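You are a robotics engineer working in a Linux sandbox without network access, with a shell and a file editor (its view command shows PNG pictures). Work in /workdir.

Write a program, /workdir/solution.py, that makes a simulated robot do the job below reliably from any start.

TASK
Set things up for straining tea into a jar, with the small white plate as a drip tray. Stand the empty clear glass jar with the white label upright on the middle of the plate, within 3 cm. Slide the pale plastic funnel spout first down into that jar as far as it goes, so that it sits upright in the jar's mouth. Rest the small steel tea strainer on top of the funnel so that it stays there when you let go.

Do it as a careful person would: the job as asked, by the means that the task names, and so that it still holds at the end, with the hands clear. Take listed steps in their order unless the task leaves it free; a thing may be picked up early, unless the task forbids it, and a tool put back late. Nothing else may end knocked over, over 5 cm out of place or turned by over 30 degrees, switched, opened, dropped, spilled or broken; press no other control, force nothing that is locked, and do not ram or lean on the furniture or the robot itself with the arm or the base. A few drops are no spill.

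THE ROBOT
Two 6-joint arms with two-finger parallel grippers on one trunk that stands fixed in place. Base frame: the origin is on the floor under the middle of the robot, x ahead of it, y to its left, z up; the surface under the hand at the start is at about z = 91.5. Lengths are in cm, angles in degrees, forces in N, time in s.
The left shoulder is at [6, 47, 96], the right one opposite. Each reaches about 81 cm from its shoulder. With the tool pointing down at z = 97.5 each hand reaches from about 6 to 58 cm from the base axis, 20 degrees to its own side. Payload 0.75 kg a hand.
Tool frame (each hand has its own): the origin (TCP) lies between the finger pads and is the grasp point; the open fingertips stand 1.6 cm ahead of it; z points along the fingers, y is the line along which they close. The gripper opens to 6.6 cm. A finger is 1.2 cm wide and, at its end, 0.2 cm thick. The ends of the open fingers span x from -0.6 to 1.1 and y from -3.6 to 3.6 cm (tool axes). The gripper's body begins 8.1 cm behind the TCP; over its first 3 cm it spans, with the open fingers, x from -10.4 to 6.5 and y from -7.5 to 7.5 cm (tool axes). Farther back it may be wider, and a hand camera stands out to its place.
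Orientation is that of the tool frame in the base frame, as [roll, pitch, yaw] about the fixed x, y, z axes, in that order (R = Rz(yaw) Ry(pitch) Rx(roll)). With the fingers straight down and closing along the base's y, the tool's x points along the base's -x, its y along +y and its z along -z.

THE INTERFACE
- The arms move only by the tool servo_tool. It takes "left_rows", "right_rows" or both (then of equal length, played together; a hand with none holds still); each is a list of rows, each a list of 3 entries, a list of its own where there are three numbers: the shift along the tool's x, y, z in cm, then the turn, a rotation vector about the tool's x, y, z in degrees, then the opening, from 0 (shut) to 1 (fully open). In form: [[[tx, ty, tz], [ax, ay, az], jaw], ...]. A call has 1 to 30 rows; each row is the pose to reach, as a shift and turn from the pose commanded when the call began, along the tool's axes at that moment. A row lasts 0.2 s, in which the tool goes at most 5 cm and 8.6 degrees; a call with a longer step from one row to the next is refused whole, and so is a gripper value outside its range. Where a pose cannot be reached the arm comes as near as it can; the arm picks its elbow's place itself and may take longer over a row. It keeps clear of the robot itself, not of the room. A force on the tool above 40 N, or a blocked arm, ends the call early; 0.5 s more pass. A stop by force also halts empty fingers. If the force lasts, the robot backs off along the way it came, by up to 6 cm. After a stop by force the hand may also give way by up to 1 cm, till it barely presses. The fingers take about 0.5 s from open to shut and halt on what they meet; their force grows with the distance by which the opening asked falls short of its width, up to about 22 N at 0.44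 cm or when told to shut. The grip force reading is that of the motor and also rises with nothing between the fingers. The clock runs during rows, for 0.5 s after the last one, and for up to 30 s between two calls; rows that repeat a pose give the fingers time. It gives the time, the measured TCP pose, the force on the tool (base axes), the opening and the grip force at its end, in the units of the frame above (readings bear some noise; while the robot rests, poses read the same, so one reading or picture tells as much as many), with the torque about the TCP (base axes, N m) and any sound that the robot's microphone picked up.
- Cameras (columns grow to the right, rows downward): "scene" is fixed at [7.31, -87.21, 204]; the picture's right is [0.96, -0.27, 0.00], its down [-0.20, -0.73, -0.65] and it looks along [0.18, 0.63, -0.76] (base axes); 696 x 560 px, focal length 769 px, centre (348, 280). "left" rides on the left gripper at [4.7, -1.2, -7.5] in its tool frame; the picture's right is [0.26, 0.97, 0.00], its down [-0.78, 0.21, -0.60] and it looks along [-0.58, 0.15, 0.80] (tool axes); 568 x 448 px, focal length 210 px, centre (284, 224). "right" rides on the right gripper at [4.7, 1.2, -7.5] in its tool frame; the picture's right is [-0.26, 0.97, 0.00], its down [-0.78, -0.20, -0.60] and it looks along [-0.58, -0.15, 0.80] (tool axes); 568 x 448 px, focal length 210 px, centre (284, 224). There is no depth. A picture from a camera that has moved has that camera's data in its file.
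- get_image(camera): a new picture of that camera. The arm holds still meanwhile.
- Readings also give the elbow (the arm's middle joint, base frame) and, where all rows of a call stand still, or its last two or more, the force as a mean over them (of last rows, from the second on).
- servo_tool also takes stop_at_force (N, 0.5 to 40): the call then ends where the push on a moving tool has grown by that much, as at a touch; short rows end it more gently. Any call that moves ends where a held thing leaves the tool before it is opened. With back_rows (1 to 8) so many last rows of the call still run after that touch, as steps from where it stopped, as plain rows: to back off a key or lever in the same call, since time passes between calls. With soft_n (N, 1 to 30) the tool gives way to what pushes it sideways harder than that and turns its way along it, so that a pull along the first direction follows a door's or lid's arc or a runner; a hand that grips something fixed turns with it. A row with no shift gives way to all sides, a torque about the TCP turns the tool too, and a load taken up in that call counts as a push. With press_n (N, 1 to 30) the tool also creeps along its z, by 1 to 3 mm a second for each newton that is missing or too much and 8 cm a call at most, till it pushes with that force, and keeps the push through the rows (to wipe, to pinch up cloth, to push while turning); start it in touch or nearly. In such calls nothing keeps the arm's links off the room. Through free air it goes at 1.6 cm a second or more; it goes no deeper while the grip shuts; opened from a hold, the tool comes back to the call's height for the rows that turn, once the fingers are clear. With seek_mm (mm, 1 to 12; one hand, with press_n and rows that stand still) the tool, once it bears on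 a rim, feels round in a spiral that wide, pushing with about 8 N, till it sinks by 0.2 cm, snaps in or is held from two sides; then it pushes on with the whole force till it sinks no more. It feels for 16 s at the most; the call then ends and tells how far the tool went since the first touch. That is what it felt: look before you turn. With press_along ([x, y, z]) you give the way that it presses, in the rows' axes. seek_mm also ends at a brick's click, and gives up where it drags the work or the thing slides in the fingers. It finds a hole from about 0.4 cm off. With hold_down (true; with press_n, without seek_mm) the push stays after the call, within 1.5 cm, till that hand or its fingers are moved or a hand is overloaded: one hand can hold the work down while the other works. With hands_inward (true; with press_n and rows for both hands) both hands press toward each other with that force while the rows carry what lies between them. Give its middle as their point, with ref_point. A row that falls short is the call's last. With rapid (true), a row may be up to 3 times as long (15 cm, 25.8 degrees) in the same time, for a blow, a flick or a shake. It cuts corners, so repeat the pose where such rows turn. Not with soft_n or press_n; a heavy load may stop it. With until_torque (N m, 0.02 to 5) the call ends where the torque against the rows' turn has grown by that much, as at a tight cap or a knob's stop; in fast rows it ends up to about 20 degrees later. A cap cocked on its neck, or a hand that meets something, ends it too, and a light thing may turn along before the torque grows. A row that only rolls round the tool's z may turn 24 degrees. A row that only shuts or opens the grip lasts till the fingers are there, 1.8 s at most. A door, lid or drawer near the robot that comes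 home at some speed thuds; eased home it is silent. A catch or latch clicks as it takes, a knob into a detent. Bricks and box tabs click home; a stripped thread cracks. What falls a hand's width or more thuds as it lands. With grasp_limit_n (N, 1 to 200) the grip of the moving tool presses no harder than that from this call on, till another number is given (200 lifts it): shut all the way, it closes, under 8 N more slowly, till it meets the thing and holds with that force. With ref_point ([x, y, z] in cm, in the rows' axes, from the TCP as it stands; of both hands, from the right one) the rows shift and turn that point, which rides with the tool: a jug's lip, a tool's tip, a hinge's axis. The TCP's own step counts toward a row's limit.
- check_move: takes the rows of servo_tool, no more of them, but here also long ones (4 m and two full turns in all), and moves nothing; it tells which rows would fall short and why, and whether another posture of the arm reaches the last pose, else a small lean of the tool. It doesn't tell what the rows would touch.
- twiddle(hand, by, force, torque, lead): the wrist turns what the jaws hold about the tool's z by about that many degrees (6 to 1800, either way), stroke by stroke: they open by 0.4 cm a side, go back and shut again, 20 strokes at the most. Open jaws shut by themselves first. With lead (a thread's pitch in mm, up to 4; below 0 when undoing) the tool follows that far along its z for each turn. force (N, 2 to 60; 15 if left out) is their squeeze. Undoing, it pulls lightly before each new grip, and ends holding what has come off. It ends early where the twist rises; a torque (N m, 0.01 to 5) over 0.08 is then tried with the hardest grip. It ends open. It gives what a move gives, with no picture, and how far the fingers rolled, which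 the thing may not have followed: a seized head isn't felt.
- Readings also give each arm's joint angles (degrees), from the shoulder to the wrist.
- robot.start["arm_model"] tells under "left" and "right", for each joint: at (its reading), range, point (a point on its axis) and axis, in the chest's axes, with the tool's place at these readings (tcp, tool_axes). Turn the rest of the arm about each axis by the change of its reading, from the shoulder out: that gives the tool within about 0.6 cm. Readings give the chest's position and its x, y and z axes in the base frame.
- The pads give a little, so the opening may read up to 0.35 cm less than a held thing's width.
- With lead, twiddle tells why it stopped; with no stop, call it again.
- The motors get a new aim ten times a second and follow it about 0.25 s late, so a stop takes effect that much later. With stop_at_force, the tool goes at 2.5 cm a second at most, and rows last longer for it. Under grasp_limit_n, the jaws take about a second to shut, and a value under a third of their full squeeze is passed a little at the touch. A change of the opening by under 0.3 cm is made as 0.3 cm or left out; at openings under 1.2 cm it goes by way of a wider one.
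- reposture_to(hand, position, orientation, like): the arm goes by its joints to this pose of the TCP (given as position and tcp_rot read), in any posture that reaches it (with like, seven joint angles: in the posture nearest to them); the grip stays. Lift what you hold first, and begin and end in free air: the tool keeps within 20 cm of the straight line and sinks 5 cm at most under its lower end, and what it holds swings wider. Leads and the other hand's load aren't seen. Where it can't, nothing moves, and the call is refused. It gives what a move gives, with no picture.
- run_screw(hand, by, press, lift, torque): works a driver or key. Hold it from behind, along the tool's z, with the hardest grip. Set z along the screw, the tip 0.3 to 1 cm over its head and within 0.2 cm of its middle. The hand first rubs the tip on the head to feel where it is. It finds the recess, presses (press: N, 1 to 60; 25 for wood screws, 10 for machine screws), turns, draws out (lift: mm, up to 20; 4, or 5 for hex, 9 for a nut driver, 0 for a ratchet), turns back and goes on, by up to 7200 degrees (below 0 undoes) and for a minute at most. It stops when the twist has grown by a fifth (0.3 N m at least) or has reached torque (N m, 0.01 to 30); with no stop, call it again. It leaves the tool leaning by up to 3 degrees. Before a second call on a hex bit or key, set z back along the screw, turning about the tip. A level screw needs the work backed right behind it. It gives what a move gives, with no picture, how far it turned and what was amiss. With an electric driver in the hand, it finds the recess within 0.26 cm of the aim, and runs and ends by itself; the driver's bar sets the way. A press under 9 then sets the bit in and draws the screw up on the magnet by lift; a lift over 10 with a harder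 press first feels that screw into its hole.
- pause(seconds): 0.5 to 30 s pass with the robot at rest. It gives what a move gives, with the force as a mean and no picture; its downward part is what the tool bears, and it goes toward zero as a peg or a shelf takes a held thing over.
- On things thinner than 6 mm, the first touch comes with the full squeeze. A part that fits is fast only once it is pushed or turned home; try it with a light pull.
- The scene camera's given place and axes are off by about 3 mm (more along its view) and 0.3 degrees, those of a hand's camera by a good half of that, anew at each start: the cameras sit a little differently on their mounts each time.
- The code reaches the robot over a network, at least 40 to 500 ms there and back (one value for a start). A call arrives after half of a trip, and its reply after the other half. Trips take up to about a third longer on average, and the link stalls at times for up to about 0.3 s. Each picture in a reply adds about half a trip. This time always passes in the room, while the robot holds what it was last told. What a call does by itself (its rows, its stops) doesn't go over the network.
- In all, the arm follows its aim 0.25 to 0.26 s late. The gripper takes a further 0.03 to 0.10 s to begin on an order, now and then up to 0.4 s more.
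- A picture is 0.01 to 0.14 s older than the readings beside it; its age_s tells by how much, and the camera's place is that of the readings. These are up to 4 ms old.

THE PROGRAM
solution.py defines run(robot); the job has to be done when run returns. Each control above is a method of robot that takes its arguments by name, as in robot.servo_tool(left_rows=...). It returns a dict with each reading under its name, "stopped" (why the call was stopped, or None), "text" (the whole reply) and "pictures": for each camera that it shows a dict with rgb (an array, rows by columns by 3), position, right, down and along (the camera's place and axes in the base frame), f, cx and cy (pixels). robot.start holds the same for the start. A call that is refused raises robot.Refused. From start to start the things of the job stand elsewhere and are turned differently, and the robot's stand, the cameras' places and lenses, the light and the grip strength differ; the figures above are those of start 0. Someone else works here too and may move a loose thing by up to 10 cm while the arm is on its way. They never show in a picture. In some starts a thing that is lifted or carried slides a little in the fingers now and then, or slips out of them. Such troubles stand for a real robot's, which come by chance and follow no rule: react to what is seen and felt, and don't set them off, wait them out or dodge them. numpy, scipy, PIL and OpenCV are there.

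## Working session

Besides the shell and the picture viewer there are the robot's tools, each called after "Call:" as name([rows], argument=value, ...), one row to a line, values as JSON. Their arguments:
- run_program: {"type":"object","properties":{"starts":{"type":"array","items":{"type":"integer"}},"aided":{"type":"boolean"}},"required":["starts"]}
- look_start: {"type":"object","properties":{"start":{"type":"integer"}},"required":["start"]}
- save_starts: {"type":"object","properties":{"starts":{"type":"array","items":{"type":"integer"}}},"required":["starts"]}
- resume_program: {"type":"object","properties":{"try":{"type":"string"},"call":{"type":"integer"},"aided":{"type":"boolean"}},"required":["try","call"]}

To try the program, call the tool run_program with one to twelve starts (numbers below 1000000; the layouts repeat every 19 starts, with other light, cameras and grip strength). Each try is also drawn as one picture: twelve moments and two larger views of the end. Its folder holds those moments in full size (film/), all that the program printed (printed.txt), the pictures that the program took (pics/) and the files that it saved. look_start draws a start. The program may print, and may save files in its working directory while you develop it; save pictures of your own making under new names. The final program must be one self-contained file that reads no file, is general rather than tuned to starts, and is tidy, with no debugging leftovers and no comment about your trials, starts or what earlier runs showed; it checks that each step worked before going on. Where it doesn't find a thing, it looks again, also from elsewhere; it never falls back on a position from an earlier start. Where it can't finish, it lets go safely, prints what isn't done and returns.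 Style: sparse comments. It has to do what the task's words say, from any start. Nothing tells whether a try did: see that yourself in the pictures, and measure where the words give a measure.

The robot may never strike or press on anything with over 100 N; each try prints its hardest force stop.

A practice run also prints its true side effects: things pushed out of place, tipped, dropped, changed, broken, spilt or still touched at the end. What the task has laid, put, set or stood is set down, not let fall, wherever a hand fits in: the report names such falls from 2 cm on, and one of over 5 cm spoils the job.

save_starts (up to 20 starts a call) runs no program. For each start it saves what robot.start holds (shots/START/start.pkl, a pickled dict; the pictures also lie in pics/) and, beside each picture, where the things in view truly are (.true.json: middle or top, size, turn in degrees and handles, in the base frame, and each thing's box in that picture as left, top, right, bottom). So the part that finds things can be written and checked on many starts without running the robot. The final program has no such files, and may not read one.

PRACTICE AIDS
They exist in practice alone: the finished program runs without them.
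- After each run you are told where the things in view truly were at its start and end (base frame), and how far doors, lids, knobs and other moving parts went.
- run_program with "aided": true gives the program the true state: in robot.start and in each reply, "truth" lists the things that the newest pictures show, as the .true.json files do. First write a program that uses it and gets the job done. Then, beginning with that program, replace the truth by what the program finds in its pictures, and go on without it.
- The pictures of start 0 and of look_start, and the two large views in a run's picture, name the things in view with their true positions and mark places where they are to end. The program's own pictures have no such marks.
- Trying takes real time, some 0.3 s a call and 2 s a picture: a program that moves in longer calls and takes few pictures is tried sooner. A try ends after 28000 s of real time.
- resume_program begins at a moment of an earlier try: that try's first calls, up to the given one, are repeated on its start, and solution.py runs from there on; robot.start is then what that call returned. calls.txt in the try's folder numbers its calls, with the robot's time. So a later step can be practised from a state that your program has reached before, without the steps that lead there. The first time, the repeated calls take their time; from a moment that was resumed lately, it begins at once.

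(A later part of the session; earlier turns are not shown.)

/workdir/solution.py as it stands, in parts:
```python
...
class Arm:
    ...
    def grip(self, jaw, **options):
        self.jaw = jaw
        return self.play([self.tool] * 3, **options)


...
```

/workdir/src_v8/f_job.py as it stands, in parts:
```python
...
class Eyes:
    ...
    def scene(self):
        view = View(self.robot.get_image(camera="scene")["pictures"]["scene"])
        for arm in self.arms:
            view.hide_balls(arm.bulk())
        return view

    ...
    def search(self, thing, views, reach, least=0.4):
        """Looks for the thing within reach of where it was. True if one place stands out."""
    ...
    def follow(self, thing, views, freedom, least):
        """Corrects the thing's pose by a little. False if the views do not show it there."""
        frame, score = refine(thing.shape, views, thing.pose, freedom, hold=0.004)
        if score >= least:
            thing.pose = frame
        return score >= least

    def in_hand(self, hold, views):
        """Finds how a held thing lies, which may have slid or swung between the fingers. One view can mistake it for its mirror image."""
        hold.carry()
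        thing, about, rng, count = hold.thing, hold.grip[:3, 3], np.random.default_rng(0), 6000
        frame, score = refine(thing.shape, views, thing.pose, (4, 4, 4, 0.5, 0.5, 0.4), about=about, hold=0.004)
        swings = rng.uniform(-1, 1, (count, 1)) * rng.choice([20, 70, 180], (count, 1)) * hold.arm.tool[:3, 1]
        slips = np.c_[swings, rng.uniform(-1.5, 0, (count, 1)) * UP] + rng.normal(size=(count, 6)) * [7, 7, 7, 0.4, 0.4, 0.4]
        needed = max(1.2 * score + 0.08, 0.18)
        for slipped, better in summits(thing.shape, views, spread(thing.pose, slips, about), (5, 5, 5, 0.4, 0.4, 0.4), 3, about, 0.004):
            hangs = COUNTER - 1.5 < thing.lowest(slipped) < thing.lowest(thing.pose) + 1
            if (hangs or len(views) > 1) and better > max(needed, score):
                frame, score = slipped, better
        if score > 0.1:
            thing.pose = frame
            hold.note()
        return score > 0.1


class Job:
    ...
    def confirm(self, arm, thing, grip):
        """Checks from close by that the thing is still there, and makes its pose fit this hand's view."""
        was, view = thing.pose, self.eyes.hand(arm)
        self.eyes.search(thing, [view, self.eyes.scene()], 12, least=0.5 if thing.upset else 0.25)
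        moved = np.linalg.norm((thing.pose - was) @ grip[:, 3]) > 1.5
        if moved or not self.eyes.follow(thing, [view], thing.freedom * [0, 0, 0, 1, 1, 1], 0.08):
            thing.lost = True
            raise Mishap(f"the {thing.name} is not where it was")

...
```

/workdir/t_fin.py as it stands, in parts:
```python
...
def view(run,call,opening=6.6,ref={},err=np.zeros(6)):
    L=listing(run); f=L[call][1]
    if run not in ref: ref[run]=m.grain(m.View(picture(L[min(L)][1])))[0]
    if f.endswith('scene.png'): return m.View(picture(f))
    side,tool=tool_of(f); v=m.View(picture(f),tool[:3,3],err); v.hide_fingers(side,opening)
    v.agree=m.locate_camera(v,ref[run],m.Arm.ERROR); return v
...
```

```bash
cd /workdir && cat src/b_arm.py src/e_things.py
```

```text
class Arm:
    """One arm. Poses are true ones: the error of its readings, found by its camera, is allowed for."""

    FRICTION, FRICTION_LAG = 18, np.array([0.15, 0.75, 0.55, 0.1, 0.25, 0.1])
    ERROR = np.array([3, 3, 3, 0.6, 0.6, 0.6])
    FINGER = [(0.1, 1.1, 0.5), (0.9, -1.7, 1.2), (2, -5.5, 2.4)]
    BODY = [(0, 0, -11.5, 4), (0, 0, -17, 4), (0, 5, -10.5, 2.8), (0, -5, -10.5, 2.8),
            (5, 0, -10, 3), (-5, 0, -11.5, 3), (-10, 0, -12, 3.2)]

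    def __init__(self, robot, side):
        self.robot, self.side = robot, side
        model = robot.start["arm_model"][side]
        points = np.array(model["point"])
        self.shoulder = points[1] + robot.start["chest position"]
        self.upper = np.linalg.norm(points[3] - points[1])
        self.fore = np.linalg.norm(points[5] - points[3])
        self.hand = np.linalg.norm(model["tcp"] - points[5])
        self.jaw, self.error, self.lag, self.checked = 1.0, np.zeros(6), np.zeros(6), np.eye(4)
        self.take(robot.start)

    def take(self, reply):
        rot = Rotation.from_euler("xyz", reply[self.side + "_tcp_rot"], degrees=True)
        self.read = pose(reply[self.side + "_position"], rot.as_matrix())
        self.base, self.reply = self.read, reply
        self.sense(reply)

    def sense(self, reply):
        self.opening, self.push = reply[self.side + "_opening"], reply[self.side + "_ft_force"][2]

    @property
    def tool(self):
        return nudged(self.read, self.error, self.read[:3, 3])

    @property
    def doubt(self):
        """How far the error may have changed since the camera last found it."""
        step = inverse(self.checked) @ self.read
        return self.ERROR * min(1, 0.15 + np.linalg.norm(step[:3, 3]) / 40 + np.linalg.norm(turn_of(step[:3, :3])) / 130)

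    def as_read(self, tool):
        return nudged(tool, -self.error, tool[:3, 3])

    def to_wrist(self, tool):
        return tool[:3, 3] - self.hand * tool[:3, 2] - self.shoulder

    def joints(self, tool):
        to_wrist = self.to_wrist(tool)
        span = min(np.linalg.norm(to_wrist), self.upper + self.fore - 0.01)
        rise = np.degrees(np.arctan2(np.hypot(*to_wrist[:2]), to_wrist[2]))
        upper = rise - np.degrees(np.arccos((span ** 2 + self.upper ** 2 - self.fore ** 2) / (2 * span * self.upper)))
        fore = rise + np.degrees(np.arccos((span ** 2 + self.fore ** 2 - self.upper ** 2) / (2 * span * self.fore)))
        local = turn([0, -fore, 0]) @ turn([0, 0, -bearing(to_wrist)]) @ tool[:3, :3]
        bend = np.degrees(np.arccos(np.clip(local[2, 2], -1, 1)))
        return np.array([bearing(to_wrist), upper, fore - upper, bearing(local[:, 2]), bend, bearing(local[2] * [-1, 1, 0])])

    def links(self, joints):
        """The elbow's and the wrist's place, and the tool's pose."""
        rot = turn(UP * joints[0]) @ turn([0, joints[1], 0])
        elbow = self.shoulder + self.upper * rot[:, 2]
        rot = rot @ turn([0, joints[2], 0])
        wrist = elbow + self.fore * rot[:, 2]
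        rot = rot @ turn(UP * joints[3]) @ turn([0, joints[4], 0]) @ turn(UP * joints[5])
        return elbow, wrist, pose(wrist + self.hand * rot[:, 2], rot)

    def balls(self, tool, jaw=None):
        """Balls that fill the hand at this pose, the fingertips first: place and radius."""
        half = 3.3 * (jaw or self.jaw)
        fingers = [(0, side * (half + out), z, radius) for out, z, radius in self.FINGER for side in (1, -1)]
        local = np.array(fingers + self.BODY)
        return np.c_[apply(tool, local[:, :3]), local[:, 3]]

    def bulk(self):
        """Balls that fill the whole arm as it stands."""
        elbow, wrist, _ = self.links(self.joints(self.read))
        along = np.vstack([np.linspace(self.shoulder, elbow, 8), np.linspace(elbow, wrist, 8)])
        return np.vstack([self.balls(self.tool), np.c_[along, np.full(len(along), 4.0)]])

    def slack(self, tool):
        """How far a pose is from the nearest limit, roughly in cm; below zero it is out of reach."""
        tool = self.as_read(tool)
        _, _, elbow, roll, bend, spin = self.joints(tool)
        spare = self.upper + self.fore - 0.8 - np.linalg.norm(self.to_wrist(tool))
        return min(spare, min(135 - elbow, 124 - bend, bend - 18, 171 - abs(spin), 120 - abs(roll)) / 4)

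    def short_of(self, tool, back):
        """A pose behind this one, leaning towards the shoulder as far as the wrist needs."""
        axis = heading(bearing(self.to_wrist(tool)) - 90)
        options = [backed(pose(tool[:3, 3], turn(axis * lean) @ tool[:3, :3]), back) for lean in range(0, 30, 3)]
        return max(options, key=lambda option: min(self.slack(option), 1.2))

    def between(self, start, goal, speed):
        """Poses along a straight line, turning the way that the wrist allows: about the vertical, or the fingers to tip far."""
        change = goal[:3, :3] @ start[:3, :3].T
        axis = UP if change[2, 2] > 0.5 else goal[:3, 2]
        tip = swing(change.T @ axis, axis)
        yaw = turn_of(change @ turn(tip).T) @ axis
        shift = goal[:3, 3] - start[:3, 3]
        options = []
        for angle in (yaw, yaw - np.copysign(360, yaw)):
            count = int(max(np.linalg.norm(shift) / speed, (abs(angle) + np.linalg.norm(tip)) / min(3 * speed, 6))) + 1
            path = [pose(start[:3, 3] + shift * t, turn(axis * angle * t) @ turn(tip * t) @ start[:3, :3])
                    for t in np.arange(1, count + 1) / count]
            jump = np.abs(np.diff([self.joints(self.as_read(p))[5] for p in [start] + path])).max()
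            if jump < 90:
                return path
            options.append((jump, path))
        return min(options, key=lambda option: option[0])[1]

    def through(self, goals, speed):
        return [tool for start, end in zip([self.tool, *goals], goals) for tool in self.between(start, end, speed)]

    def play(self, path, touching=False, **options):
        """Follows the poses, leading each joint by what friction holds it back."""
        begin = last = self.joints(self.base)
        base, lag, aims = self.base, self.lag, []
        for tool in self.between(nudged(base, self.error, base[:3, 3]), path[0], 4.6) + path[1:]:
            tool = self.as_read(tool)
            now = self.joints(tool)
            lag = np.clip(lag + np.clip(3 * wrap(now - last), -0.8, 0.8), -self.FRICTION_LAG, self.FRICTION_LAG)
            aims.append(self.links(now + lag - self.lag)[2] @ inverse(self.links(now)[2]) @ tool)
            last = now
        for first in range(0, len(aims), 30):
            steps = [inverse(base) @ aim for aim in aims[first:first + 30]]
            rows = [[s[:3, 3].tolist(), turn_of(s[:3, :3]).tolist(), float(self.jaw)] for s in steps]
            self.take(self.robot.servo_tool(**{self.side + "_rows": rows}, **options))
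            if self.reply["stopped"] or "out of reach" in self.reply["text"]:
                self.lag = np.zeros(6)
                return False
            base = base @ steps[-1]
        if touching:
            self.base = tool
        end = self.joints(self.base)
        stuck = np.abs(wrap(end - begin)) < 0.3
        self.lag = np.clip(lag + stuck * wrap(last - end), -self.FRICTION_LAG, self.FRICTION_LAG)
        return True

    def go(self, *goals, speed=3.0, within=None, **options):
        last = goals[-1]
        done, before = self.play(self.through(goals, speed) + [last], **options), np.inf
        while done and within and self.push < self.FRICTION and within < (miss := np.linalg.norm((self.tool - last)[:3, 3])) < 0.8 * before:
            done, before = self.play(self.between(self.tool, last, min(speed, 1.0)) + [last], **options), miss
        return done

    def grip(self, jaw, **options):
        self.jaw = jaw
        return self.play([self.tool] * 3, **options)


PLATE_FLOOR, JAR_HEIGHT, FUNNEL_SEAT, STRAINER_PITCH = 0.6, 11.4, 3.4, -14.5


class Thing:
    """One of the job's things, with its pose as last seen.

    Drums (x, low z, high z, radius) enclose it. Rests are the ways it can lie on the counter, the usual one first,
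    each with the headings that look different. Grips give a cost and the tool's pose in the thing's frame.
    Ways give a cost and the poses that lead to its place on the top of another thing.
    """

    symmetry, doubt = 3, (0, 0, 0, 0.35, 0.35, 0.1)

    def __init__(self):
        self.pose, self.home, self.lost, self.laid = None, None, False, 0

    @property
    def askew(self):
        """Degrees by which it leans from its usual rest."""
        return 0 if self.pose is None else np.linalg.norm(swing(self.pose[2, :3], self.rests[0][0][2, :3]))

    @property
    def upset(self):
        return self.lost or self.askew > 6

    @property
    def freedom(self):
        return np.maximum(self.doubt, (2, 2, 2, 0, 0, 0.25)) if self.askew > 6 else np.array(self.doubt)

    def found(self, frame):
        """Of the poses that look alike, keeps the one that is turned least."""
        if self.pose is None:
            self.pose = self.home = frame
        twins = [frame @ pose(rot=turn(UP * angle)) for angle in range(0, 360, self.symmetry)]
        self.pose, self.lost = max(twins, key=lambda one: (one * self.pose)[:3, :3].sum()), False

    def way_out(self, grip):
        """In the tool's axes: towards the thing's top, in the plane of the fingers."""
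        return unit(grip[2, :3] * [1, 0, 1])

    def over(self, grip, by):
        return self.pose @ grip @ pose(by * self.way_out(grip))

    def room(self, balls):
        local = apply(inverse(self.pose), balls[:, :3])
        x, low, high, radius = np.array(self.drums, float).T[:, :, None]
        out = np.array([np.hypot(local[:, 0] - x, local[:, 1]) - radius, np.maximum(low - local[:, 2], local[:, 2] - high)])
        return (np.linalg.norm(np.maximum(out, 0), axis=0) + np.minimum(out.max(axis=0), 0) - balls[:, 3]).min()

    def balls(self, frame):
        points = apply(frame, self.shape.rings[::2, :3])
        return np.c_[points, np.zeros(len(points))]

    def lowest(self, frame):
        return self.balls(frame)[:, 2].min()

    def bears(self, load):
        return self.askew < 35 and self.room(load.balls(load.pose)) < -0.5


class Plate(Thing):
    name, shape, drums = "plate", PLATE, [(0, 0, 2, 10)]
    rests = [(pose(UP * COUNTER), [0])]

    @property
    def top(self):
        return apply(self.pose, PLATE_FLOOR * UP)


class Tumbler(Thing):
    drums = [(0, 0, 9.2, 4)]

    @property
    def top(self):
        """Where a jar's mouth would be that held the funnel as high."""
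        return apply(self.pose, (14.8 - FUNNEL_SEAT) * UP)


class Jar(Thing):
    name, shape, drums = "jar", JAR, [(0, 0, JAR_HEIGHT, 4.7)]
    rests = [(pose(UP * COUNTER), (0, 30, 60)), (pose(UP * (COUNTER + 4.15), turn([0, 90, 0])), range(0, 360, 20))]
    symmetry, doubt = 90, (0, 0, 10, 0.35, 0.35, 0.15)
    jaw, widths = 0.42, (0.15, 1.2)

    @property
    def top(self):
        return apply(self.pose, JAR_HEIGHT * UP)

    def lift(self, top):
        return 4.8 + self.askew / 14

    def grips(self):
        """The neck's wall between the fingers, which point outward as the shoulder below it does."""
        for wall, side, lean in product(range(0, 360, 90), (90, -90), (10, 20, 30, 40, 48, 56)):
            height = np.interp(lean, (20, 48), (10.65, 11.05))
            place = 3.4 * heading(wall) + height * UP - 0.3 * np.sin(np.radians(lean)) * heading(wall + side)
            yield 0.03 * lean + 0.4 * (side < 0), pose(place, turn(15 * heading(wall - 90)) @ tool_rot(wall + side, lean))

    def ways(self, top, arm):
        """It may touch down a little short and aslant, which needs less reach."""
        away = bearing(top - arm.shoulder)
        for yaw, ease in product(range(0, 360, 10), (0, 1)):
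            rot = turn(heading(away - 90) * 4 * ease) @ turn(UP * yaw)
            yield 1.6 * ease, [pose(top + UP * z - 0.5 * ease * heading(away), rot) for z in (4, -0.3)]


class Funnel(Thing):
    name, shape, drums = "funnel", FUNNEL, [(0, -3, 0, 4.8), (0, -6, -3, 3), (0, -13.6, -6, 1.2)]
    rests = [(pose(UP * (COUNTER + 14.8)), [0]), (pose(UP * (COUNTER + 4.55), turn([0, 71.6, 0])), range(0, 360, 20))]
    doubt, jaw, widths = (2, 2, 0, 0.35, 0.35, 0.15), 0.5, (0.12, 1.3)

    @property
    def top(self):
        """The middle of the rim, if it stood upright where it is seated."""
        return apply(self.pose, -FUNNEL_SEAT * UP) + FUNNEL_SEAT * UP

    def dips_into(self, mouth):
        tip = apply(self.pose, -13.6 * UP) - mouth
        return self.askew < 35 and tip[2] < -3 and np.linalg.norm(tip[:2]) < 4.2

    def lift(self, top):
        return 2 if self.dips_into(top) else 10

    def grips(self):
        """The rim between the fingers, which point inward as the cone does."""
        for towards, side, lean in product(range(0, 360, 20), (-90, 90), (10, 20, 30) if self.askew < 30 else range(-45, 50, 15)):
            rot = tool_rot(towards, 20, side) @ turn([0, -lean, 0])
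            yield 0.05 * abs(lean) + 0.1 * (side > 0), pose(-4.55 * heading(towards) - 0.45 * UP, rot)

    def ways(self, top, arm):
        """The spout may enter aslant, which needs less reach."""
        axis = heading(bearing(top - arm.shoulder) - 90)
        if self.dips_into(top):
            choices = [(0.4 * slant, ((slant + 2, 5.4), (slant, FUNNEL_SEAT))) for slant in (0, 3, 6, 9)]
        else:
            choices = [(0.02 * slant, ((slant, 15.4), (slant * 0.7, 10), (0, 5.6), (0, FUNNEL_SEAT))) for slant in (0, 10, 20, 30)]
        for yaw, (cost, stages) in product(range(0, 360, 15), choices):
            yield cost, [pose(top, turn(axis * angle)) @ pose(UP * z, turn(UP * yaw)) for angle, z in stages]


class Strainer(Thing):
    name, shape = "strainer", STRAINER
    drums = [(0, -3.6, 0.2, 3.5)] + [(x, -0.3, 0.2, 1.5) for x in (4, -5, -7.5, -10, -12.8)]
    rests = [(pose(UP * (COUNTER + z), turn(angles)), range(0, 360, 45))
             for z, angles in ((3.7, [0, STRAINER_PITCH, 0]), (0.1, [180, 0, 0]))]
    symmetry, doubt = 360, (0, 0, 3, 0.35, 0.35, 0.1)
    jaw, widths = 0.7, (1.0, 2.2)

    def lift(self, top):
        return 4

    def grips(self):
        """Across the handle, clear of the funnel's rim. Upside down it lies flat, and only the very fingertips get at it."""
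        for lean in (10, 20, 30, 40, 50):
            if self.askew < 90:
                yield 0.02 * lean, pose([-8, 0, 0.6], tool_rot(0, lean + STRAINER_PITCH))
            else:
                yield 0.04 * abs(lean - 40), backed(pose([-7, 0, 0], tool_rot(0, 180 - lean, 180)), 1.5)

    def way_out(self, grip):
        return -UP

    def ways(self, top, arm):
        """The basket well forward in the funnel, so that the handle does not tip it, and the hook down first."""
        for yaw, slant in product(range(0, 360, 10), (0, 10, 20)):
            stages = ((0.2, 5.2, 4 - slant), (0.4, 1.6, 4 - slant / 4), (0.65, -0.15, 4))
            yield 0.02 * slant, [pose(top + UP * z + forward * heading(yaw), turn(UP * yaw) @ turn([0, pitch, 0]))
                                 for forward, z, pitch in stages]

    def ways_down(self, grip, spots):
        """The tool's poses that lay it right way up. If it has swung in the fingers, the counter turns it back."""
        lean = np.degrees(np.arctan2(grip[0, 2], -grip[2, 2]))
        excess = max(wrap(lean - 100) + 100 - STRAINER_PITCH - 30, 0)
        droop = min(max(excess / 2, excess - 35), 85)
        hinge = apply(grip, 0.5 * UP)
        for spot, turned in product(spots, (0, 20, -20, 180, 160, 200)):
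            yaw = bearing(spot[:3, 0]) + turned
            hook, tools = apply(spot, [-4.7, 0, 0]) + 9.3 * heading(yaw), []
            for done in np.linspace(0, 1, 8):
                frame = pose(hook, turn(UP * yaw) @ turn([0, STRAINER_PITCH + droop * (1 - done), 0])) @ pose([-4.75, 0, 0])
                frame = shifted(frame, UP * (COUNTER - self.lowest(frame)))
                tools.append(frame @ pose(hinge, turn([0, excess * done, 0])) @ pose(-hinge) @ grip)
            yield frame, tools
```

```bash
cd /workdir && cat src/a_geom.py src/c_view.py src/d_shape.py src/x_drop.py; cat t_lying.py
```

```text
"""Stands the jar on the plate, seats the funnel in the jar and rests the strainer on the funnel. Units: cm and degrees."""

from contextlib import suppress
from itertools import product, takewhile

import cv2
import numpy as np
from scipy.optimize import least_squares
from scipy.spatial.transform import Rotation

UP = np.array([0.0, 0.0, 1.0])


def unit(v):
    return np.asarray(v, float) / np.linalg.norm(v)


def turn(vec):
    return cv2.Rodrigues(np.radians(np.asarray(vec, float)))[0]


def turn_of(rot):
    return Rotation.from_matrix(rot).as_rotvec(degrees=True)


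def heading(deg):
    return np.array([np.cos(np.radians(deg)), np.sin(np.radians(deg)), 0.0])


def bearing(v):
    return np.degrees(np.arctan2(v[1], v[0]))


def wrap(deg, period=360):
    return (deg + period / 2) % period - period / 2


def swing(a, b):
    """Smallest rotation vector that takes direction a to b."""
    axis = np.cross(a, b)
    size = np.linalg.norm(axis)
    return axis / max(size, 1e-9) * np.degrees(np.arctan2(size, np.dot(a, b)))


def pose(place=(0, 0, 0), rot=np.eye(3)):
    out = np.eye(4)
    out[:3, :3], out[:3, 3] = rot, place
    return out


def inverse(frame):
    return pose(-frame[:3, :3].T @ frame[:3, 3], frame[:3, :3].T)


def apply(frame, points):
    return np.asarray(points, float) @ frame[:3, :3].T + frame[:3, 3]


def shifted(frame, by):
    return pose(frame[:3, 3] + by, frame[:3, :3])


def backed(tool, by):
    return shifted(tool, -by * tool[:3, 2])


def tilt(frame):
    return np.linalg.norm(swing(frame[:3, 2], UP))


def apart(frame, other):
    """Distance between two poses, seen from above."""
    return np.linalg.norm((frame - other)[:2, 3])


def alike(frame, other, within):
    return np.abs((frame - other) * [15, 15, 15, 1]).max() < within


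def clearance(balls, others):
    return (np.linalg.norm(balls[:, None, :3] - others[:, :3], axis=2) - balls[:, 3:] - others[:, 3]).min()


def tool_rot(towards, lean=0.0, spin=0.0):
    """Fingers down, then leaning towards a bearing, then spun about themselves."""
    return turn([0, 0, towards]) @ turn([0, 180 - lean, 0]) @ turn([0, 0, spin])


COUNTER = 91.0
# Outlines of the fingers in the left hand's picture, shut and open, for a focal length of 210 px.
FINGERS = np.array([
    [[[-99, 180], [140, 183], [205, 188], [288, 170], [252, 320], [230, 460], [-99, 460]],
     [[660, 300], [470, 256], [385, 243], [288, 177], [282, 370], [298, 460], [660, 460]]],
    [[[-99, 152], [60, 160], [130, 160], [219, 157], [125, 350], [35, 460], [-99, 460]],
     [[660, 280], [560, 274], [460, 258], [345, 189], [382, 395], [428, 460], [660, 460]]]]) - [284, 224]


class View:
    """A picture with its camera's pose."""

    def __init__(self, picture, pivot=None, change=np.zeros(6)):
        self.rgb = np.asarray(picture["rgb"])
        axes = np.array([picture["right"], picture["down"], picture["along"]]).T
        self.read = pose(picture["position"], Rotation.from_matrix(axes).as_matrix())
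        self.pivot = self.read[:3, 3] if pivot is None else pivot
        self.correct(change)
        self.f, self.centre = picture["f"], np.array([picture["cx"], picture["cy"]]) - 0.5
        self.log = np.log(self.rgb.astype(np.float32) + 6)
        self.grey = self.log.mean(axis=2)
        self.free, self.maps, self.sure = np.ones(self.grey.shape, np.float32), {}, True

    def correct(self, change):
        self.change, self.frame = change, nudged(self.read, change, self.pivot)

    def hide_fingers(self, side, opening):
        outlines = FINGERS[0] + (FINGERS[1] - FINGERS[0]) * opening / 6.6
        outlines = list((outlines * [1 if side == "left" else -1, 1] * self.f / 210 + self.centre).astype(np.int32))
        for outline in outlines:
            cv2.fillPoly(self.free, [outline], 0)
        cv2.polylines(self.free, outlines, True, 0, 14)

    def hide_balls(self, balls):
        depths = (balls[:, :3] - self.frame[:3, 3]) @ self.frame[:3, 2]
        for pixel, radius, depth in zip(self.pixels(balls[:, :3]), balls[:, 3], depths):
            if depth > 2 * radius:
                cv2.circle(self.free, (int(pixel[0]), int(pixel[1])), int(radius * self.f / depth), 0, -1)

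    def pixels(self, points):
        local = (points - self.frame[:3, 3]) @ self.frame[:3, :3]
        return local[..., :2] / np.maximum(local[..., 2:], 0.05) * self.f + self.centre

    def ground(self, pixels, change):
        """Where the pixels would lie on the counter with this correction of the pose."""
        frame = nudged(self.read, change, self.pivot)
        rays = np.c_[(pixels - self.centre) / self.f, np.ones(len(pixels))] @ frame[:3, :3].T
        return frame[:3, 3] + rays * (frame[2, 3] - COUNTER) / np.maximum(-rays[:, 2:], 0.05)

    def edges(self, colour, level):
        """Per pixel: the doubled direction of any edge, and the direction in which the colour grows."""
        if (colour, level) not in self.maps:
            self.maps = dict(list(self.maps.items())[-2:])
            sigma = 0.7 * 2 ** (level / 2)
            gx, gy = slopes(self.log, 0.8)
            lines = np.dstack([(gx * gx - gy * gy).mean(axis=2), (2 * gx * gy).mean(axis=2)])
            lines *= (self.free / ((gx * gx + gy * gy).mean(axis=2) + 0.02 ** 2))[..., None]
            steps = np.dstack(slopes(self.log @ np.float32(colour), 1.0)) * self.free[..., None]
            steps = blur(steps / np.sqrt(1 + (steps ** 2).sum(axis=2, keepdims=True)), sigma) * 2.5 * np.hypot(sigma, 1)
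            steps /= np.sqrt(0.5 + (steps ** 2).sum(axis=2, keepdims=True))
            lines = blur(lines, sigma) * (1 + (sigma / 1.6) ** 2) ** 0.4
            self.maps[colour, level] = np.dstack([lines, steps, self.free]).astype(np.float32)
        return self.maps[colour, level]

    def plan(self, image, corner, size, step, height=COUNTER):
        """The image as seen from straight above on a level plane: columns along x, rows along y."""
        rot, place = self.frame[:3, :3], self.frame[:3, 3]
        grid = np.array([[step, 0, corner[0]], [0, step, corner[1]], [0, 0, height]]) - np.outer(place, UP)
        lens = np.array([[self.f, 0, self.centre[0]], [0, self.f, self.centre[1]], [0, 0, 1]])
        warp = lens @ rot.T @ grid
        out = cv2.warpPerspective(image, warp, size, flags=cv2.INTER_LINEAR | cv2.WARP_INVERSE_MAP)
        out[np.add.outer(np.arange(size[1]) * warp[2, 1], np.arange(size[0]) * warp[2, 0]) + warp[2, 2] < 1] = 0
        return out


def blur(image, sigma):
    return cv2.GaussianBlur(image, (0, 0), sigma)


def slopes(image, sigma):
    soft = blur(image, sigma)
    return cv2.Scharr(soft, -1, 1, 0) / 32, cv2.Scharr(soft, -1, 0, 1) / 32


MAP_CORNER, MAP_STEP, MAP_SIZE = np.array([10.0, -60.0]), 0.16, (440, 780)


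def grain(view):
    """The fine pattern of the counter from above, and where it was seen."""
    fine = view.plan(view.grey, MAP_CORNER - MAP_STEP / 4, tuple(2 * n for n in MAP_SIZE), MAP_STEP / 2)
    flat = cv2.resize(fine, MAP_SIZE, interpolation=cv2.INTER_AREA)
    detail = blur(flat, 0.9) - blur(flat, 3.5)
    return detail / np.sqrt(blur(detail ** 2, 5) + 2e-5), view.plan(view.free, MAP_CORNER, MAP_SIZE, MAP_STEP) > 0.99


def match_grain(view, reference, reach, half=14, least=0.4):
    """Pairs of a pixel in the view and the point of the counter that it shows."""
    pattern, seen = grain(view)
    seen = cv2.erode(seen.astype(np.uint8), np.ones((2 * half + 1, 2 * half + 1), np.uint8))
    edge, pairs = half + reach, []
    for row in range(edge, MAP_SIZE[1] - edge, 12):
        for col in range(edge, MAP_SIZE[0] - edge, 12):
            point = np.r_[MAP_CORNER + MAP_STEP * np.array([col, row]), COUNTER]
            ray = view.frame[:3, 3] - point
            if not seen[row, col] or ray @ ray / ray[2] > 110:
                continue
            fit = cv2.matchTemplate(reference[row - edge:row + edge + 1, col - edge:col + edge + 1],
                                    pattern[row - half:row + half + 1, col - half:col + half + 1], cv2.TM_CCOEFF_NORMED)
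            _, top, _, (i, j) = cv2.minMaxLoc(fit)
            if top < least or min(i, j) == 0 or max(i, j) == 2 * reach:
                continue
            sides = np.array([[fit[j, i - 1], fit[j, i + 1]], [fit[j - 1, i], fit[j + 1, i]]])
            bow = 2 * top - sides.sum(axis=1)
            if bow.min() > 0.02:
                offset = np.array([i, j]) - reach + (sides[:, 1] - sides[:, 0]) / (2 * bow)
                pairs.append(np.r_[point, point + np.r_[offset * MAP_STEP, 0]])
    pairs = np.array(pairs).reshape(-1, 6)
    return view.pixels(pairs[:, :3]), pairs[:, 3:]


def nudged(frame, change, about):
    """The frame turned about a point by change[:3] and shifted by change[3:]."""
    rot = turn(change[:3])
    return pose(about + rot @ (frame[:3, 3] - about) + change[3:], rot @ frame[:3, :3])


def locate_camera(view, reference, doubt):
    """Corrects a hand view's pose by the counter's pattern. Gives the number of matches that agree."""
    prior = view.change
    for reach, slack in ((34, 0.6), (8, 0.3), (4, 0.2)):
        pixels, points = match_grain(view, reference, reach)
        if len(points) < 6:
            return 0

        def misses(change):
            return (view.ground(pixels, change) - points)[:, :2]

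        now = misses(prior)
        slope = np.stack([(misses(prior + d) - now) / 0.01 for d in np.eye(6) * 0.01], axis=2)
        picks = np.random.default_rng(0).integers(len(points), size=(300, 3))
        rows = slope[picks].reshape(-1, 6, 6) / (slack / 3)
        normal = rows.transpose(0, 2, 1) @ rows + np.diag(doubt ** -2)
        steps = np.linalg.solve(normal, -rows.transpose(0, 2, 1) @ now[picks].reshape(-1, 6, 1) / (slack / 3))[..., 0]
        gaps = np.linalg.norm(now + np.einsum("nij,kj->kni", slope, steps), axis=2)
        best = np.argmax(np.clip(1 - (gaps / slack) ** 2, 0, 1).sum(axis=1) - 0.1 * ((steps / doubt) ** 2).sum(axis=1))
        good = gaps[best] < slack
        view.correct(least_squares(lambda c: np.r_[misses(c)[good].ravel() / slack, (c - prior) / doubt],
                                   prior + steps[best], loss="soft_l1", f_scale=0.7).x)
    return int(good.sum())


def rounded(angle, power):
    """Points of a unit circle (power 2) or rounded square, and their outward normals."""
    way = np.stack([np.cos(angle), np.sin(angle)], axis=-1)
    normal = np.sign(way) * np.abs(way) ** (power - 1)
    size = (np.abs(way) ** power).sum(axis=-1, keepdims=True) ** (1 / power)
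    return way / size, normal / np.linalg.norm(normal, axis=-1, keepdims=True)


class Shape:
    """What a thing shows in a picture: the outline and creases of a turned body, and wires.

    The profile lists radius, height and the strength of the crease there, from the foot up.
    The colour weighs the logarithms of red, green and blue so that the thing stands out by about 1.
    """

    def __init__(self, profile, colour, chance, power=2.0, wires=(), spacing=0.9, clear=False, length=0, core=None):
        profile = np.array(profile, float)
        self.colour, self.chance, self.power, self.clear = colour, chance, float(power), clear
        self.core = core
        self.middle = UP * np.average(profile[:, 1], weights=profile[:, 0] ** 4)
        runs = np.diff(np.vstack([[0, profile[0, 1]], profile[:, :2], [0, profile[-1, 1]]]), axis=0)
        rings, sides = [], []
        for (radius, z, crease), below, above in zip(profile, runs, runs[1:]):
            count = int(2 * np.pi * radius / spacing)
            for point, out in zip(*rounded((np.arange(count) + z) * 2 * np.pi / max(count, 1), power)):
                rings.append([*point * radius, z, -out[1], out[0], 0, *out * below[1], -below[0], *out * above[1], -above[0], crease])
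        for start, run in zip(profile[:-1, :2], runs[1:-1]):
            count = int(np.linalg.norm(run) / spacing + 0.5)
            sides += [[*(start + run * (k + 0.5) / count), run[0] / run[1], side] for k in range(count) for side in (1, -1)]
        for wire in wires:
            for start, run in zip(wire, np.diff(wire, axis=0)):
                count = int(np.linalg.norm(run) / spacing) + 1
                rings += [[*(start + run * (k + 0.5) / count), *run, 0, 0, 0, 0, 0, 0, -1] for k in range(count)]
        self.ends = np.array([[0, 0, profile[0, 1], 1], [-length, 0, profile[-1, 1], 1]])
        self.rings, self.sides = np.float32(rings), np.float32(sides).reshape(-1, 4)

    def gap(self, frames, other):
        """How far the thing's two ends lie apart between poses."""
        return np.linalg.norm((frames - other)[..., :3, :] @ self.ends.T, axis=-2).max(axis=-1)

    def curves(self, eyes, stride=1):
        """For each place of the eye: points, tangents, their weights as lines, and as borders of the colour."""
        rings, sides = self.rings[::stride], self.sides[::stride]
        points, crease = rings[:, :3], rings[:, 12]
        below, above = (np.float32(eyes @ n.T > (n * points).sum(axis=1)) for n in (rings[:, 6:9], rings[:, 9:12]))
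        line = np.maximum(np.abs(above - below), np.abs(crease) * (self.clear | (crease < 0) | (above + below > 0)))
        radius, z, slope, side = sides.T
        grazing = (radius + slope * (eyes[:, 2:] - z)) / np.hypot(eyes[:, :1], eyes[:, 1:2])
        angle = np.arctan2(eyes[:, 1:2], eyes[:, :1]) + side * np.arccos(np.clip(grazing, -1, 1))
        across = rounded(angle, self.power / (self.power - 1))[0]
        across = np.sign(across) * np.abs(across) ** (1 / (self.power - 1))
        ones, there = np.ones_like(angle), np.float32(np.abs(grazing) < 1)
        fixed = np.broadcast_to(rings[:, :6], (len(eyes), len(rings), 6))
        moving = np.dstack([across * radius[:, None], z * ones, across * slope[:, None], ones])
        both = np.concatenate([fixed, moving], axis=1)
        return both[..., :3], both[..., 3:], np.hstack([line, there]), np.hstack([above - below, there * side])

    def support(self, view, frames, sigma, stride=1):
        """How well the view bears out each pose: 0 for chance, about 1 for a clear and whole outline."""
        local = np.float32(inverse(view.frame) @ frames)
        back, origin = local[:, :3, :3].transpose(0, 2, 1), local[:, :3, 3]
        points, tangents, line, border = self.curves(-(back @ origin[..., None])[..., 0], stride)
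        x, y, z = np.moveaxis(points @ back + origin[:, None], 2, 0)
        tx, ty, tz = np.moveaxis(tangents @ back, 2, 0)
        nx, ny = ty * z - y * tz, x * tz - tx * z
        size = np.hypot(nx, ny) + 1e-6
        nx, ny = nx / size, ny / size
        scale = np.float32(view.f) / np.maximum(z, 1e-3)
        distance = np.median(np.linalg.norm(self.middle @ back + origin, axis=1))
        level = int(np.clip(np.round(2 * np.log2(sigma * view.f / distance / 0.7)), 0, 8))
        u, v = np.float32(view.centre)[:, None, None] + [x * scale, y * scale]
        seen = cv2.remap(view.edges(self.colour, level), u, v, cv2.INTER_LINEAR) * (z > 1)[..., None]
        lines = line * (seen[..., 0] * (nx * nx - ny * ny) + seen[..., 1] * 2 * nx * ny)
        borders = border * (seen[..., 2] * nx + seen[..., 3] * ny)
        return (lines + borders - self.chance * line * seen[..., 4]).sum(axis=1) / (line.sum(axis=1) + 1e-6)

    def score(self, views, frames, sigma, stride=1):
        parts = np.array_split(frames, len(frames) // 1000 + 1)
        return np.concatenate([sum(self.support(view, part, sigma, stride) for view in views) for part in parts])


class Cone(Shape):
    """An open cone. Where the eye looks in through its mouth, the outside is hidden and its wire, the throat, shows."""

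    def curves(self, eyes, stride=1):
        points, tangents, line, border = super().curves(eyes, stride)
        first_side, depth, eyes = len(self.rings[::stride]), -points[..., 2:], eyes[:, None]
        at_mouth = points + (eyes - points) * depth / np.maximum(depth + eyes[..., 2:], 1e-3)
        inside = (np.linalg.norm(at_mouth[..., :2], axis=2) < self.rings[:, 0].max() - 0.1) & (eyes[..., 2] > 0) & (depth[..., 0] > 0)
        throat = np.r_[self.rings[::stride, 12] < 0, np.zeros(line.shape[1] - first_side, bool)] & (depth[0, :, 0] > 0)
        shown = (inside == throat) & (line > 0)
        line[:, first_side:] = 1
        return np.where(shown[..., None], points, eyes), tangents, line, border


def hoop(radius, height, power=2.0):
    return np.c_[radius * rounded(np.linspace(0, 2 * np.pi, 17), power)[0], np.full(17, height)]


def mirrored(wire):
    wire = np.array(wire, float)
    return np.vstack([wire, wire[::-1][1:] * [1, -1, 1]])


PLATE = Shape([(9.95, 2.05, -1)], (0.5, 0.5, 0.5), 0.45, spacing=0.7)
JAR = Shape([(3.9, 0, 0.2), (4.15, 0.45, 0), (4.1, 8.9, 0.5), (3.7, 10.1, 0), (3.45, 11.45, 0.7)], (-7.0, 10.0, -7.0), 0.35,
            power=3.3, clear=True, wires=[hoop(3.17, 10.6, 3.3)], spacing=1.0)
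FUNNEL = Cone([(0.35, -13.6, 0), (0.85, -7, 0), (4.55, -1, 0), (4.78, -0.35, 0.7), (4.7, 0, -1)], (-6.0, 0.0, 6.0), 0.4,
              wires=[hoop(0.72, -7)[::2]], spacing=0.6)
STRAINER = Shape([(1.5, -3.55, 0), (2.75, -2.2, 0), (3.35, 0, -1)], (0.0, 0.0, 0.0), 0.3, spacing=0.5, length=14,
                 core=Shape([(3.35, 0, -1)], (0.0, 0.0, 0.0), 0.3, spacing=0.3),
                 wires=[mirrored([(-3.2, 0.95, -0.1), (-5, 0.62, -0.1), (-13.4, 0.8, -0.1), (-14, 0.55, -0.1), (-14.1, 0, -0.1)]),
                        mirrored([(3.25, 0.8, -0.1), (4.5, 0.6, -0.1), (4.75, 0, -0.1)])])


def spread(frames, changes, about):
    """Poses turned about a point of the thing by changes[:, :3] and shifted by changes[:, 3:]."""
    rots = Rotation.from_rotvec(changes[:, :3], degrees=True).as_matrix()
    out = np.array(np.broadcast_to(frames, (len(changes), 4, 4)))
    pivot = out[:, :3, :3] @ about + out[:, :3, 3]
    out[:, :3, :3] = rots @ out[:, :3, :3]
    out[:, :3, 3] = pivot + changes[:, 3:] - out[:, :3, :3] @ about
    return out


def refine(shape, views, frame, freedom, sigmas=(0.4, 0.25, 0.15, 0.08, 0.04), about=None, hold=0.0, count=240):
    """Best pose near the given one. Freedom gives the likely size of each turn and shift."""
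    about = shape.middle if about is None else np.array(about, float)
    rng, freedom = np.random.default_rng(0), np.array(freedom, float)
    mean, cover = np.zeros(6), np.eye(6)
    for sigma in np.repeat(sigmas, 3):
        tries = rng.multivariate_normal(mean, cover, count) * (freedom > 0)
        scores = shape.score(views, spread(frame, tries * freedom, about), sigma) - hold * (tries ** 2).sum(axis=1)
        best = tries[np.argsort(-scores)[:count // 10]]
        cover = 0.25 * cover + 0.9 * (best - mean).T @ (best - mean) / len(best)
        mean = best.mean(axis=0)
    found = spread(frame, mean[None] * freedom, about)
    return found[0], shape.score(views, found, 0.1)[0]


def scatter(rest, headings, near, reach):
    """The resting pose all over the counter within reach of a place, turned to each heading."""
    places = np.mgrid[22:62:0.7, -42:48:0.7].reshape(2, -1).T
    places = places[np.linalg.norm(places - near[:2], axis=1) < reach]
    frames = np.tile([pose(rot=turn(UP * angle)) @ rest for angle in headings], (len(places), 1, 1, 1))
    frames[:, :, :2, 3] += places[:, None]
    return frames.reshape(-1, 4, 4)


def summits(shape, views, frames, freedom, count, about=None, hold=0.0):
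    """The best few of the poses that differ from each other, refined, with their scores."""
    frames, found = frames[np.argsort(-shape.score(views, frames, 0.2, 2))], []
    while len(frames) and len(found) < count:
        found.append(refine(shape, views, frames[0], freedom, (0.2, 0.1, 0.05), about, hold, count=150))
        frames = frames[shape.gap(frames, frames[0]) > 2]
    return found


def peaks(shape, views, frames, freedom):
    """The most likely poses near any of the given ones, with their scores."""
    rng = np.random.default_rng(0)
    frames = np.repeat(frames[np.argsort(-(shape.core or shape).score(views, frames, 0.3, 3))[:300]], 16, axis=0)
    changes = rng.normal(size=(len(frames), 6)) * freedom
    if shape.core:
        frames, changes = np.tile(frames, (4, 1, 1)), np.tile(changes, (4, 1))
        changes[:, 2] = rng.uniform(-25, 25, len(frames))
    return summits(shape, views, spread(frames, changes, shape.middle), freedom, 5)


import os as _os
_START = int(_os.getcwd().rsplit('start', 1)[1]) if 'start' in _os.path.basename(_os.getcwd()) else 0
_SC, _FR = _START // 1000, (_START % 1000) // 100
_JOB, _FIRED = [None], []
_init = Job.__init__
def _i(self, robot): _init(self, robot); _JOB[0] = self
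Job.__init__ = _i
if _SC == 1:
    _ways = Strainer.ways
    def _w(self, top, arm):
        for c, w in _ways(self, top, arm):
            yield c, (w if self.laid else w[:2] + [w[2] @ pose([-0.75, 0, 0.25])])
    Strainer.ways = _w
_play = Arm.play
def _p(self, path, touching=False, **k):
    j = _JOB[0]; h = j and j.hold
    name = {2: 'jar', 3: 'funnel', 4: 'strainer'}.get(_SC)
    if h and h.arm is self and h.thing.name == name and not _FIRED and np.linalg.norm((path[-1] - self.tool)[:2, 3]) > 7:
        _FIRED.append(1)
        d = np.array([np.linalg.norm((p - path[0])[:2, 3]) for p in path]); n = max(int(np.argmax(d >= d[-1] * _FR / 9 - 1e-6)), 1)
        _play(self, path[:n + 1]); say('DROP', name, _FR, self.tool[:3, 3])
        self.jaw = .6; _play(self, [self.tool] * 3); self.jaw = 0; _play(self, [self.tool] * 4)
        return False
    return _play(self, path, touching, **k)
Arm.play = _p
if _SC in (5, 6):
    _jways, _steps = Jar.ways, Job.steps
    def _jw(self, top, arm):
        return _jways(self, top + (0 if self.laid else 2.8) * heading(_FR * 40), arm)
    Jar.ways = _jw
    def _st(self):
        s = _steps(self)
        if self.jar.laid == 1 and not (self.funnel if _SC == 5 else self.strainer).laid:
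            s[0] = (*s[0][:2], True, s[0][3])
        return s
    Job.steps = _st
from t_cases import *
import time
m=module(); globals().update({k:v for k,v in m.__dict__.items() if not k.startswith('__')})
class R: start=pickle.load(open('runs/050_start143/log.pkl','rb'))[0][2]
def job(plate):
    j=Job(R); j.plate.pose=pose([*plate,91]); j.funnel.pose=pose([plate[0]+5,plate[1]-18,105.8]); j.tumbler.pose=pose([plate[0]+5,plate[1]-18,91])
    j.strainer.pose=pose([plate[0]-7,plate[1]+21,94.7],turn(UP*-85)@turn([0,-14.5,0])); j.front,j.back=plate[0]-10,plate[0]+18.2; return j
def trial(plate,mid,mouth):
    j=job(plate); th=j.jar; th.pose=th.home=pose(np.r_[mid,95.15]-5.7*heading(mouth),turn(UP*mouth)@turn([0,90,0]))
    lift=th.lift(None); mer,arm,grip=j.best_grip(th,j.plate,lift)
    if arm is None: return '   .    '
    arm.read=arm.base=th.pose@grip; j.hold=Hold(arm,th,lift); arm.read=shifted(arm.read,UP*lift); j.hold.carry()
    path=arm.through(j.route(arm,j.way_to(j.plate)[0]@grip),1.3)
    sl=min(map(arm.slack,path)); rm=min(j.room(th.balls(t@inverse(grip)),th) for t in path)
    return f'{arm.side[0]}{sl:4.0f}/{rm:2.0f}'
for plate in ((41,-10),(41,0),(36,5),(46,0)):
    for off in ((5,19),(4,14)):
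        print(plate,off,' '.join(trial(plate,np.add(plate,off),h) for h in range(0,360,30)),flush=True)
```

```bash
cd /workdir && python3 - <<'E'
import re
p='src/f_job.py'; s=open(p).read()
s=s.replace("""        self.eyes.search(thing, [view, self.eyes.scene()], 12, least=0.5 if thing.upset else 0.25)
        moved = np.linalg.norm((thing.pose - was) @ grip[:, 3]) > 1.5
        if moved or not self.eyes.follow(thing, [view], thing.freedom * [0, 0, 0, 1, 1, 1], 0.08):
""","""        seen = self.eyes.search(thing, [view, self.eyes.scene()], 12, least=0.5 if thing.upset else 0.25) and view.sure
        moved = np.linalg.norm((thing.pose - was) @ grip[:, 3]) > 1.5
        if moved or not (self.eyes.follow(thing, [view], thing.freedom * [0, 0, 0, 1, 1, 1], 0.08) or seen):
""")
s=s.replace('''"""Finds how a held thing lies, which may have slid or swung between the fingers. One view can mistake it for its mirror image."""''','''"""Finds how a held thing lies, which may have slid or swung between the fingers. One view alone is trusted less."""''')
open(p,'w').write(s)
E
./mk.sh final; awk 'length>130{print FILENAME": "FNR": "length}' solution.py; time python3 t_lying.py
```

```text
1241 solution.py
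solution.py: 228: 140
solution.py: 413: 134
solution.py: 476: 134
solution.py: 692: 131
solution.py: 803: 133
solution.py: 832: 136
solution.py: 882: 134
solution.py: 1121: 131
(41, -10) (5, 19)    .        .        .     l   1/ 3 l   2/ 3 l  -1/ 3 l  -0/ 3 r  -0/ 2 r   0/ 2    .        .        .    
(41, -10) (4, 14)    .        .        .     l   1/ 3 l   2/ 3 l  -0/ 3 l   0/ 3 r   0/ 2 r   0/ 2 r  -0/ 3    .        .    
(41, 0) (5, 19)    .        .        .     l   2/ 3 l   3/ 3 l   1/ 3 l   0/ 3 l   0/ 3 l   1/ 3    .        .        .    
(41, 0) (4, 14)    .        .        .     l   2/ 3 l   2/ 3 l   0/ 2 l   1/ 3 l   1/ 3    .        .        .        .    
(36, 5) (5, 19)    .        .        .     l   1/ 3 l   1/ 3 l   0/ 3 l   1/ 3 l   0/ 3 l   2/ 3 l   1/ 3    .        .    
(36, 5) (4, 14)    .        .        .     l   1/ 3 l   1/ 3 l   0/ 3 l   0/ 3 l   1/ 3 l   1/ 3    .        .        .    
(46, 0) (5, 19)    .        .        .     l   2/ 3 l   2/ 3 l  -1/ 2 l  -0/ 3 l   0/ 3    .        .        .        .    
(46, 0) (4, 14)    .        .        .     l   2/ 3 l   2/ 3 l  -0/ 2 l   1/ 3 l   0/ 3    .        .        .        .    
real	0m14.626s
user	0m14.779s
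sys	0m0.040s
```

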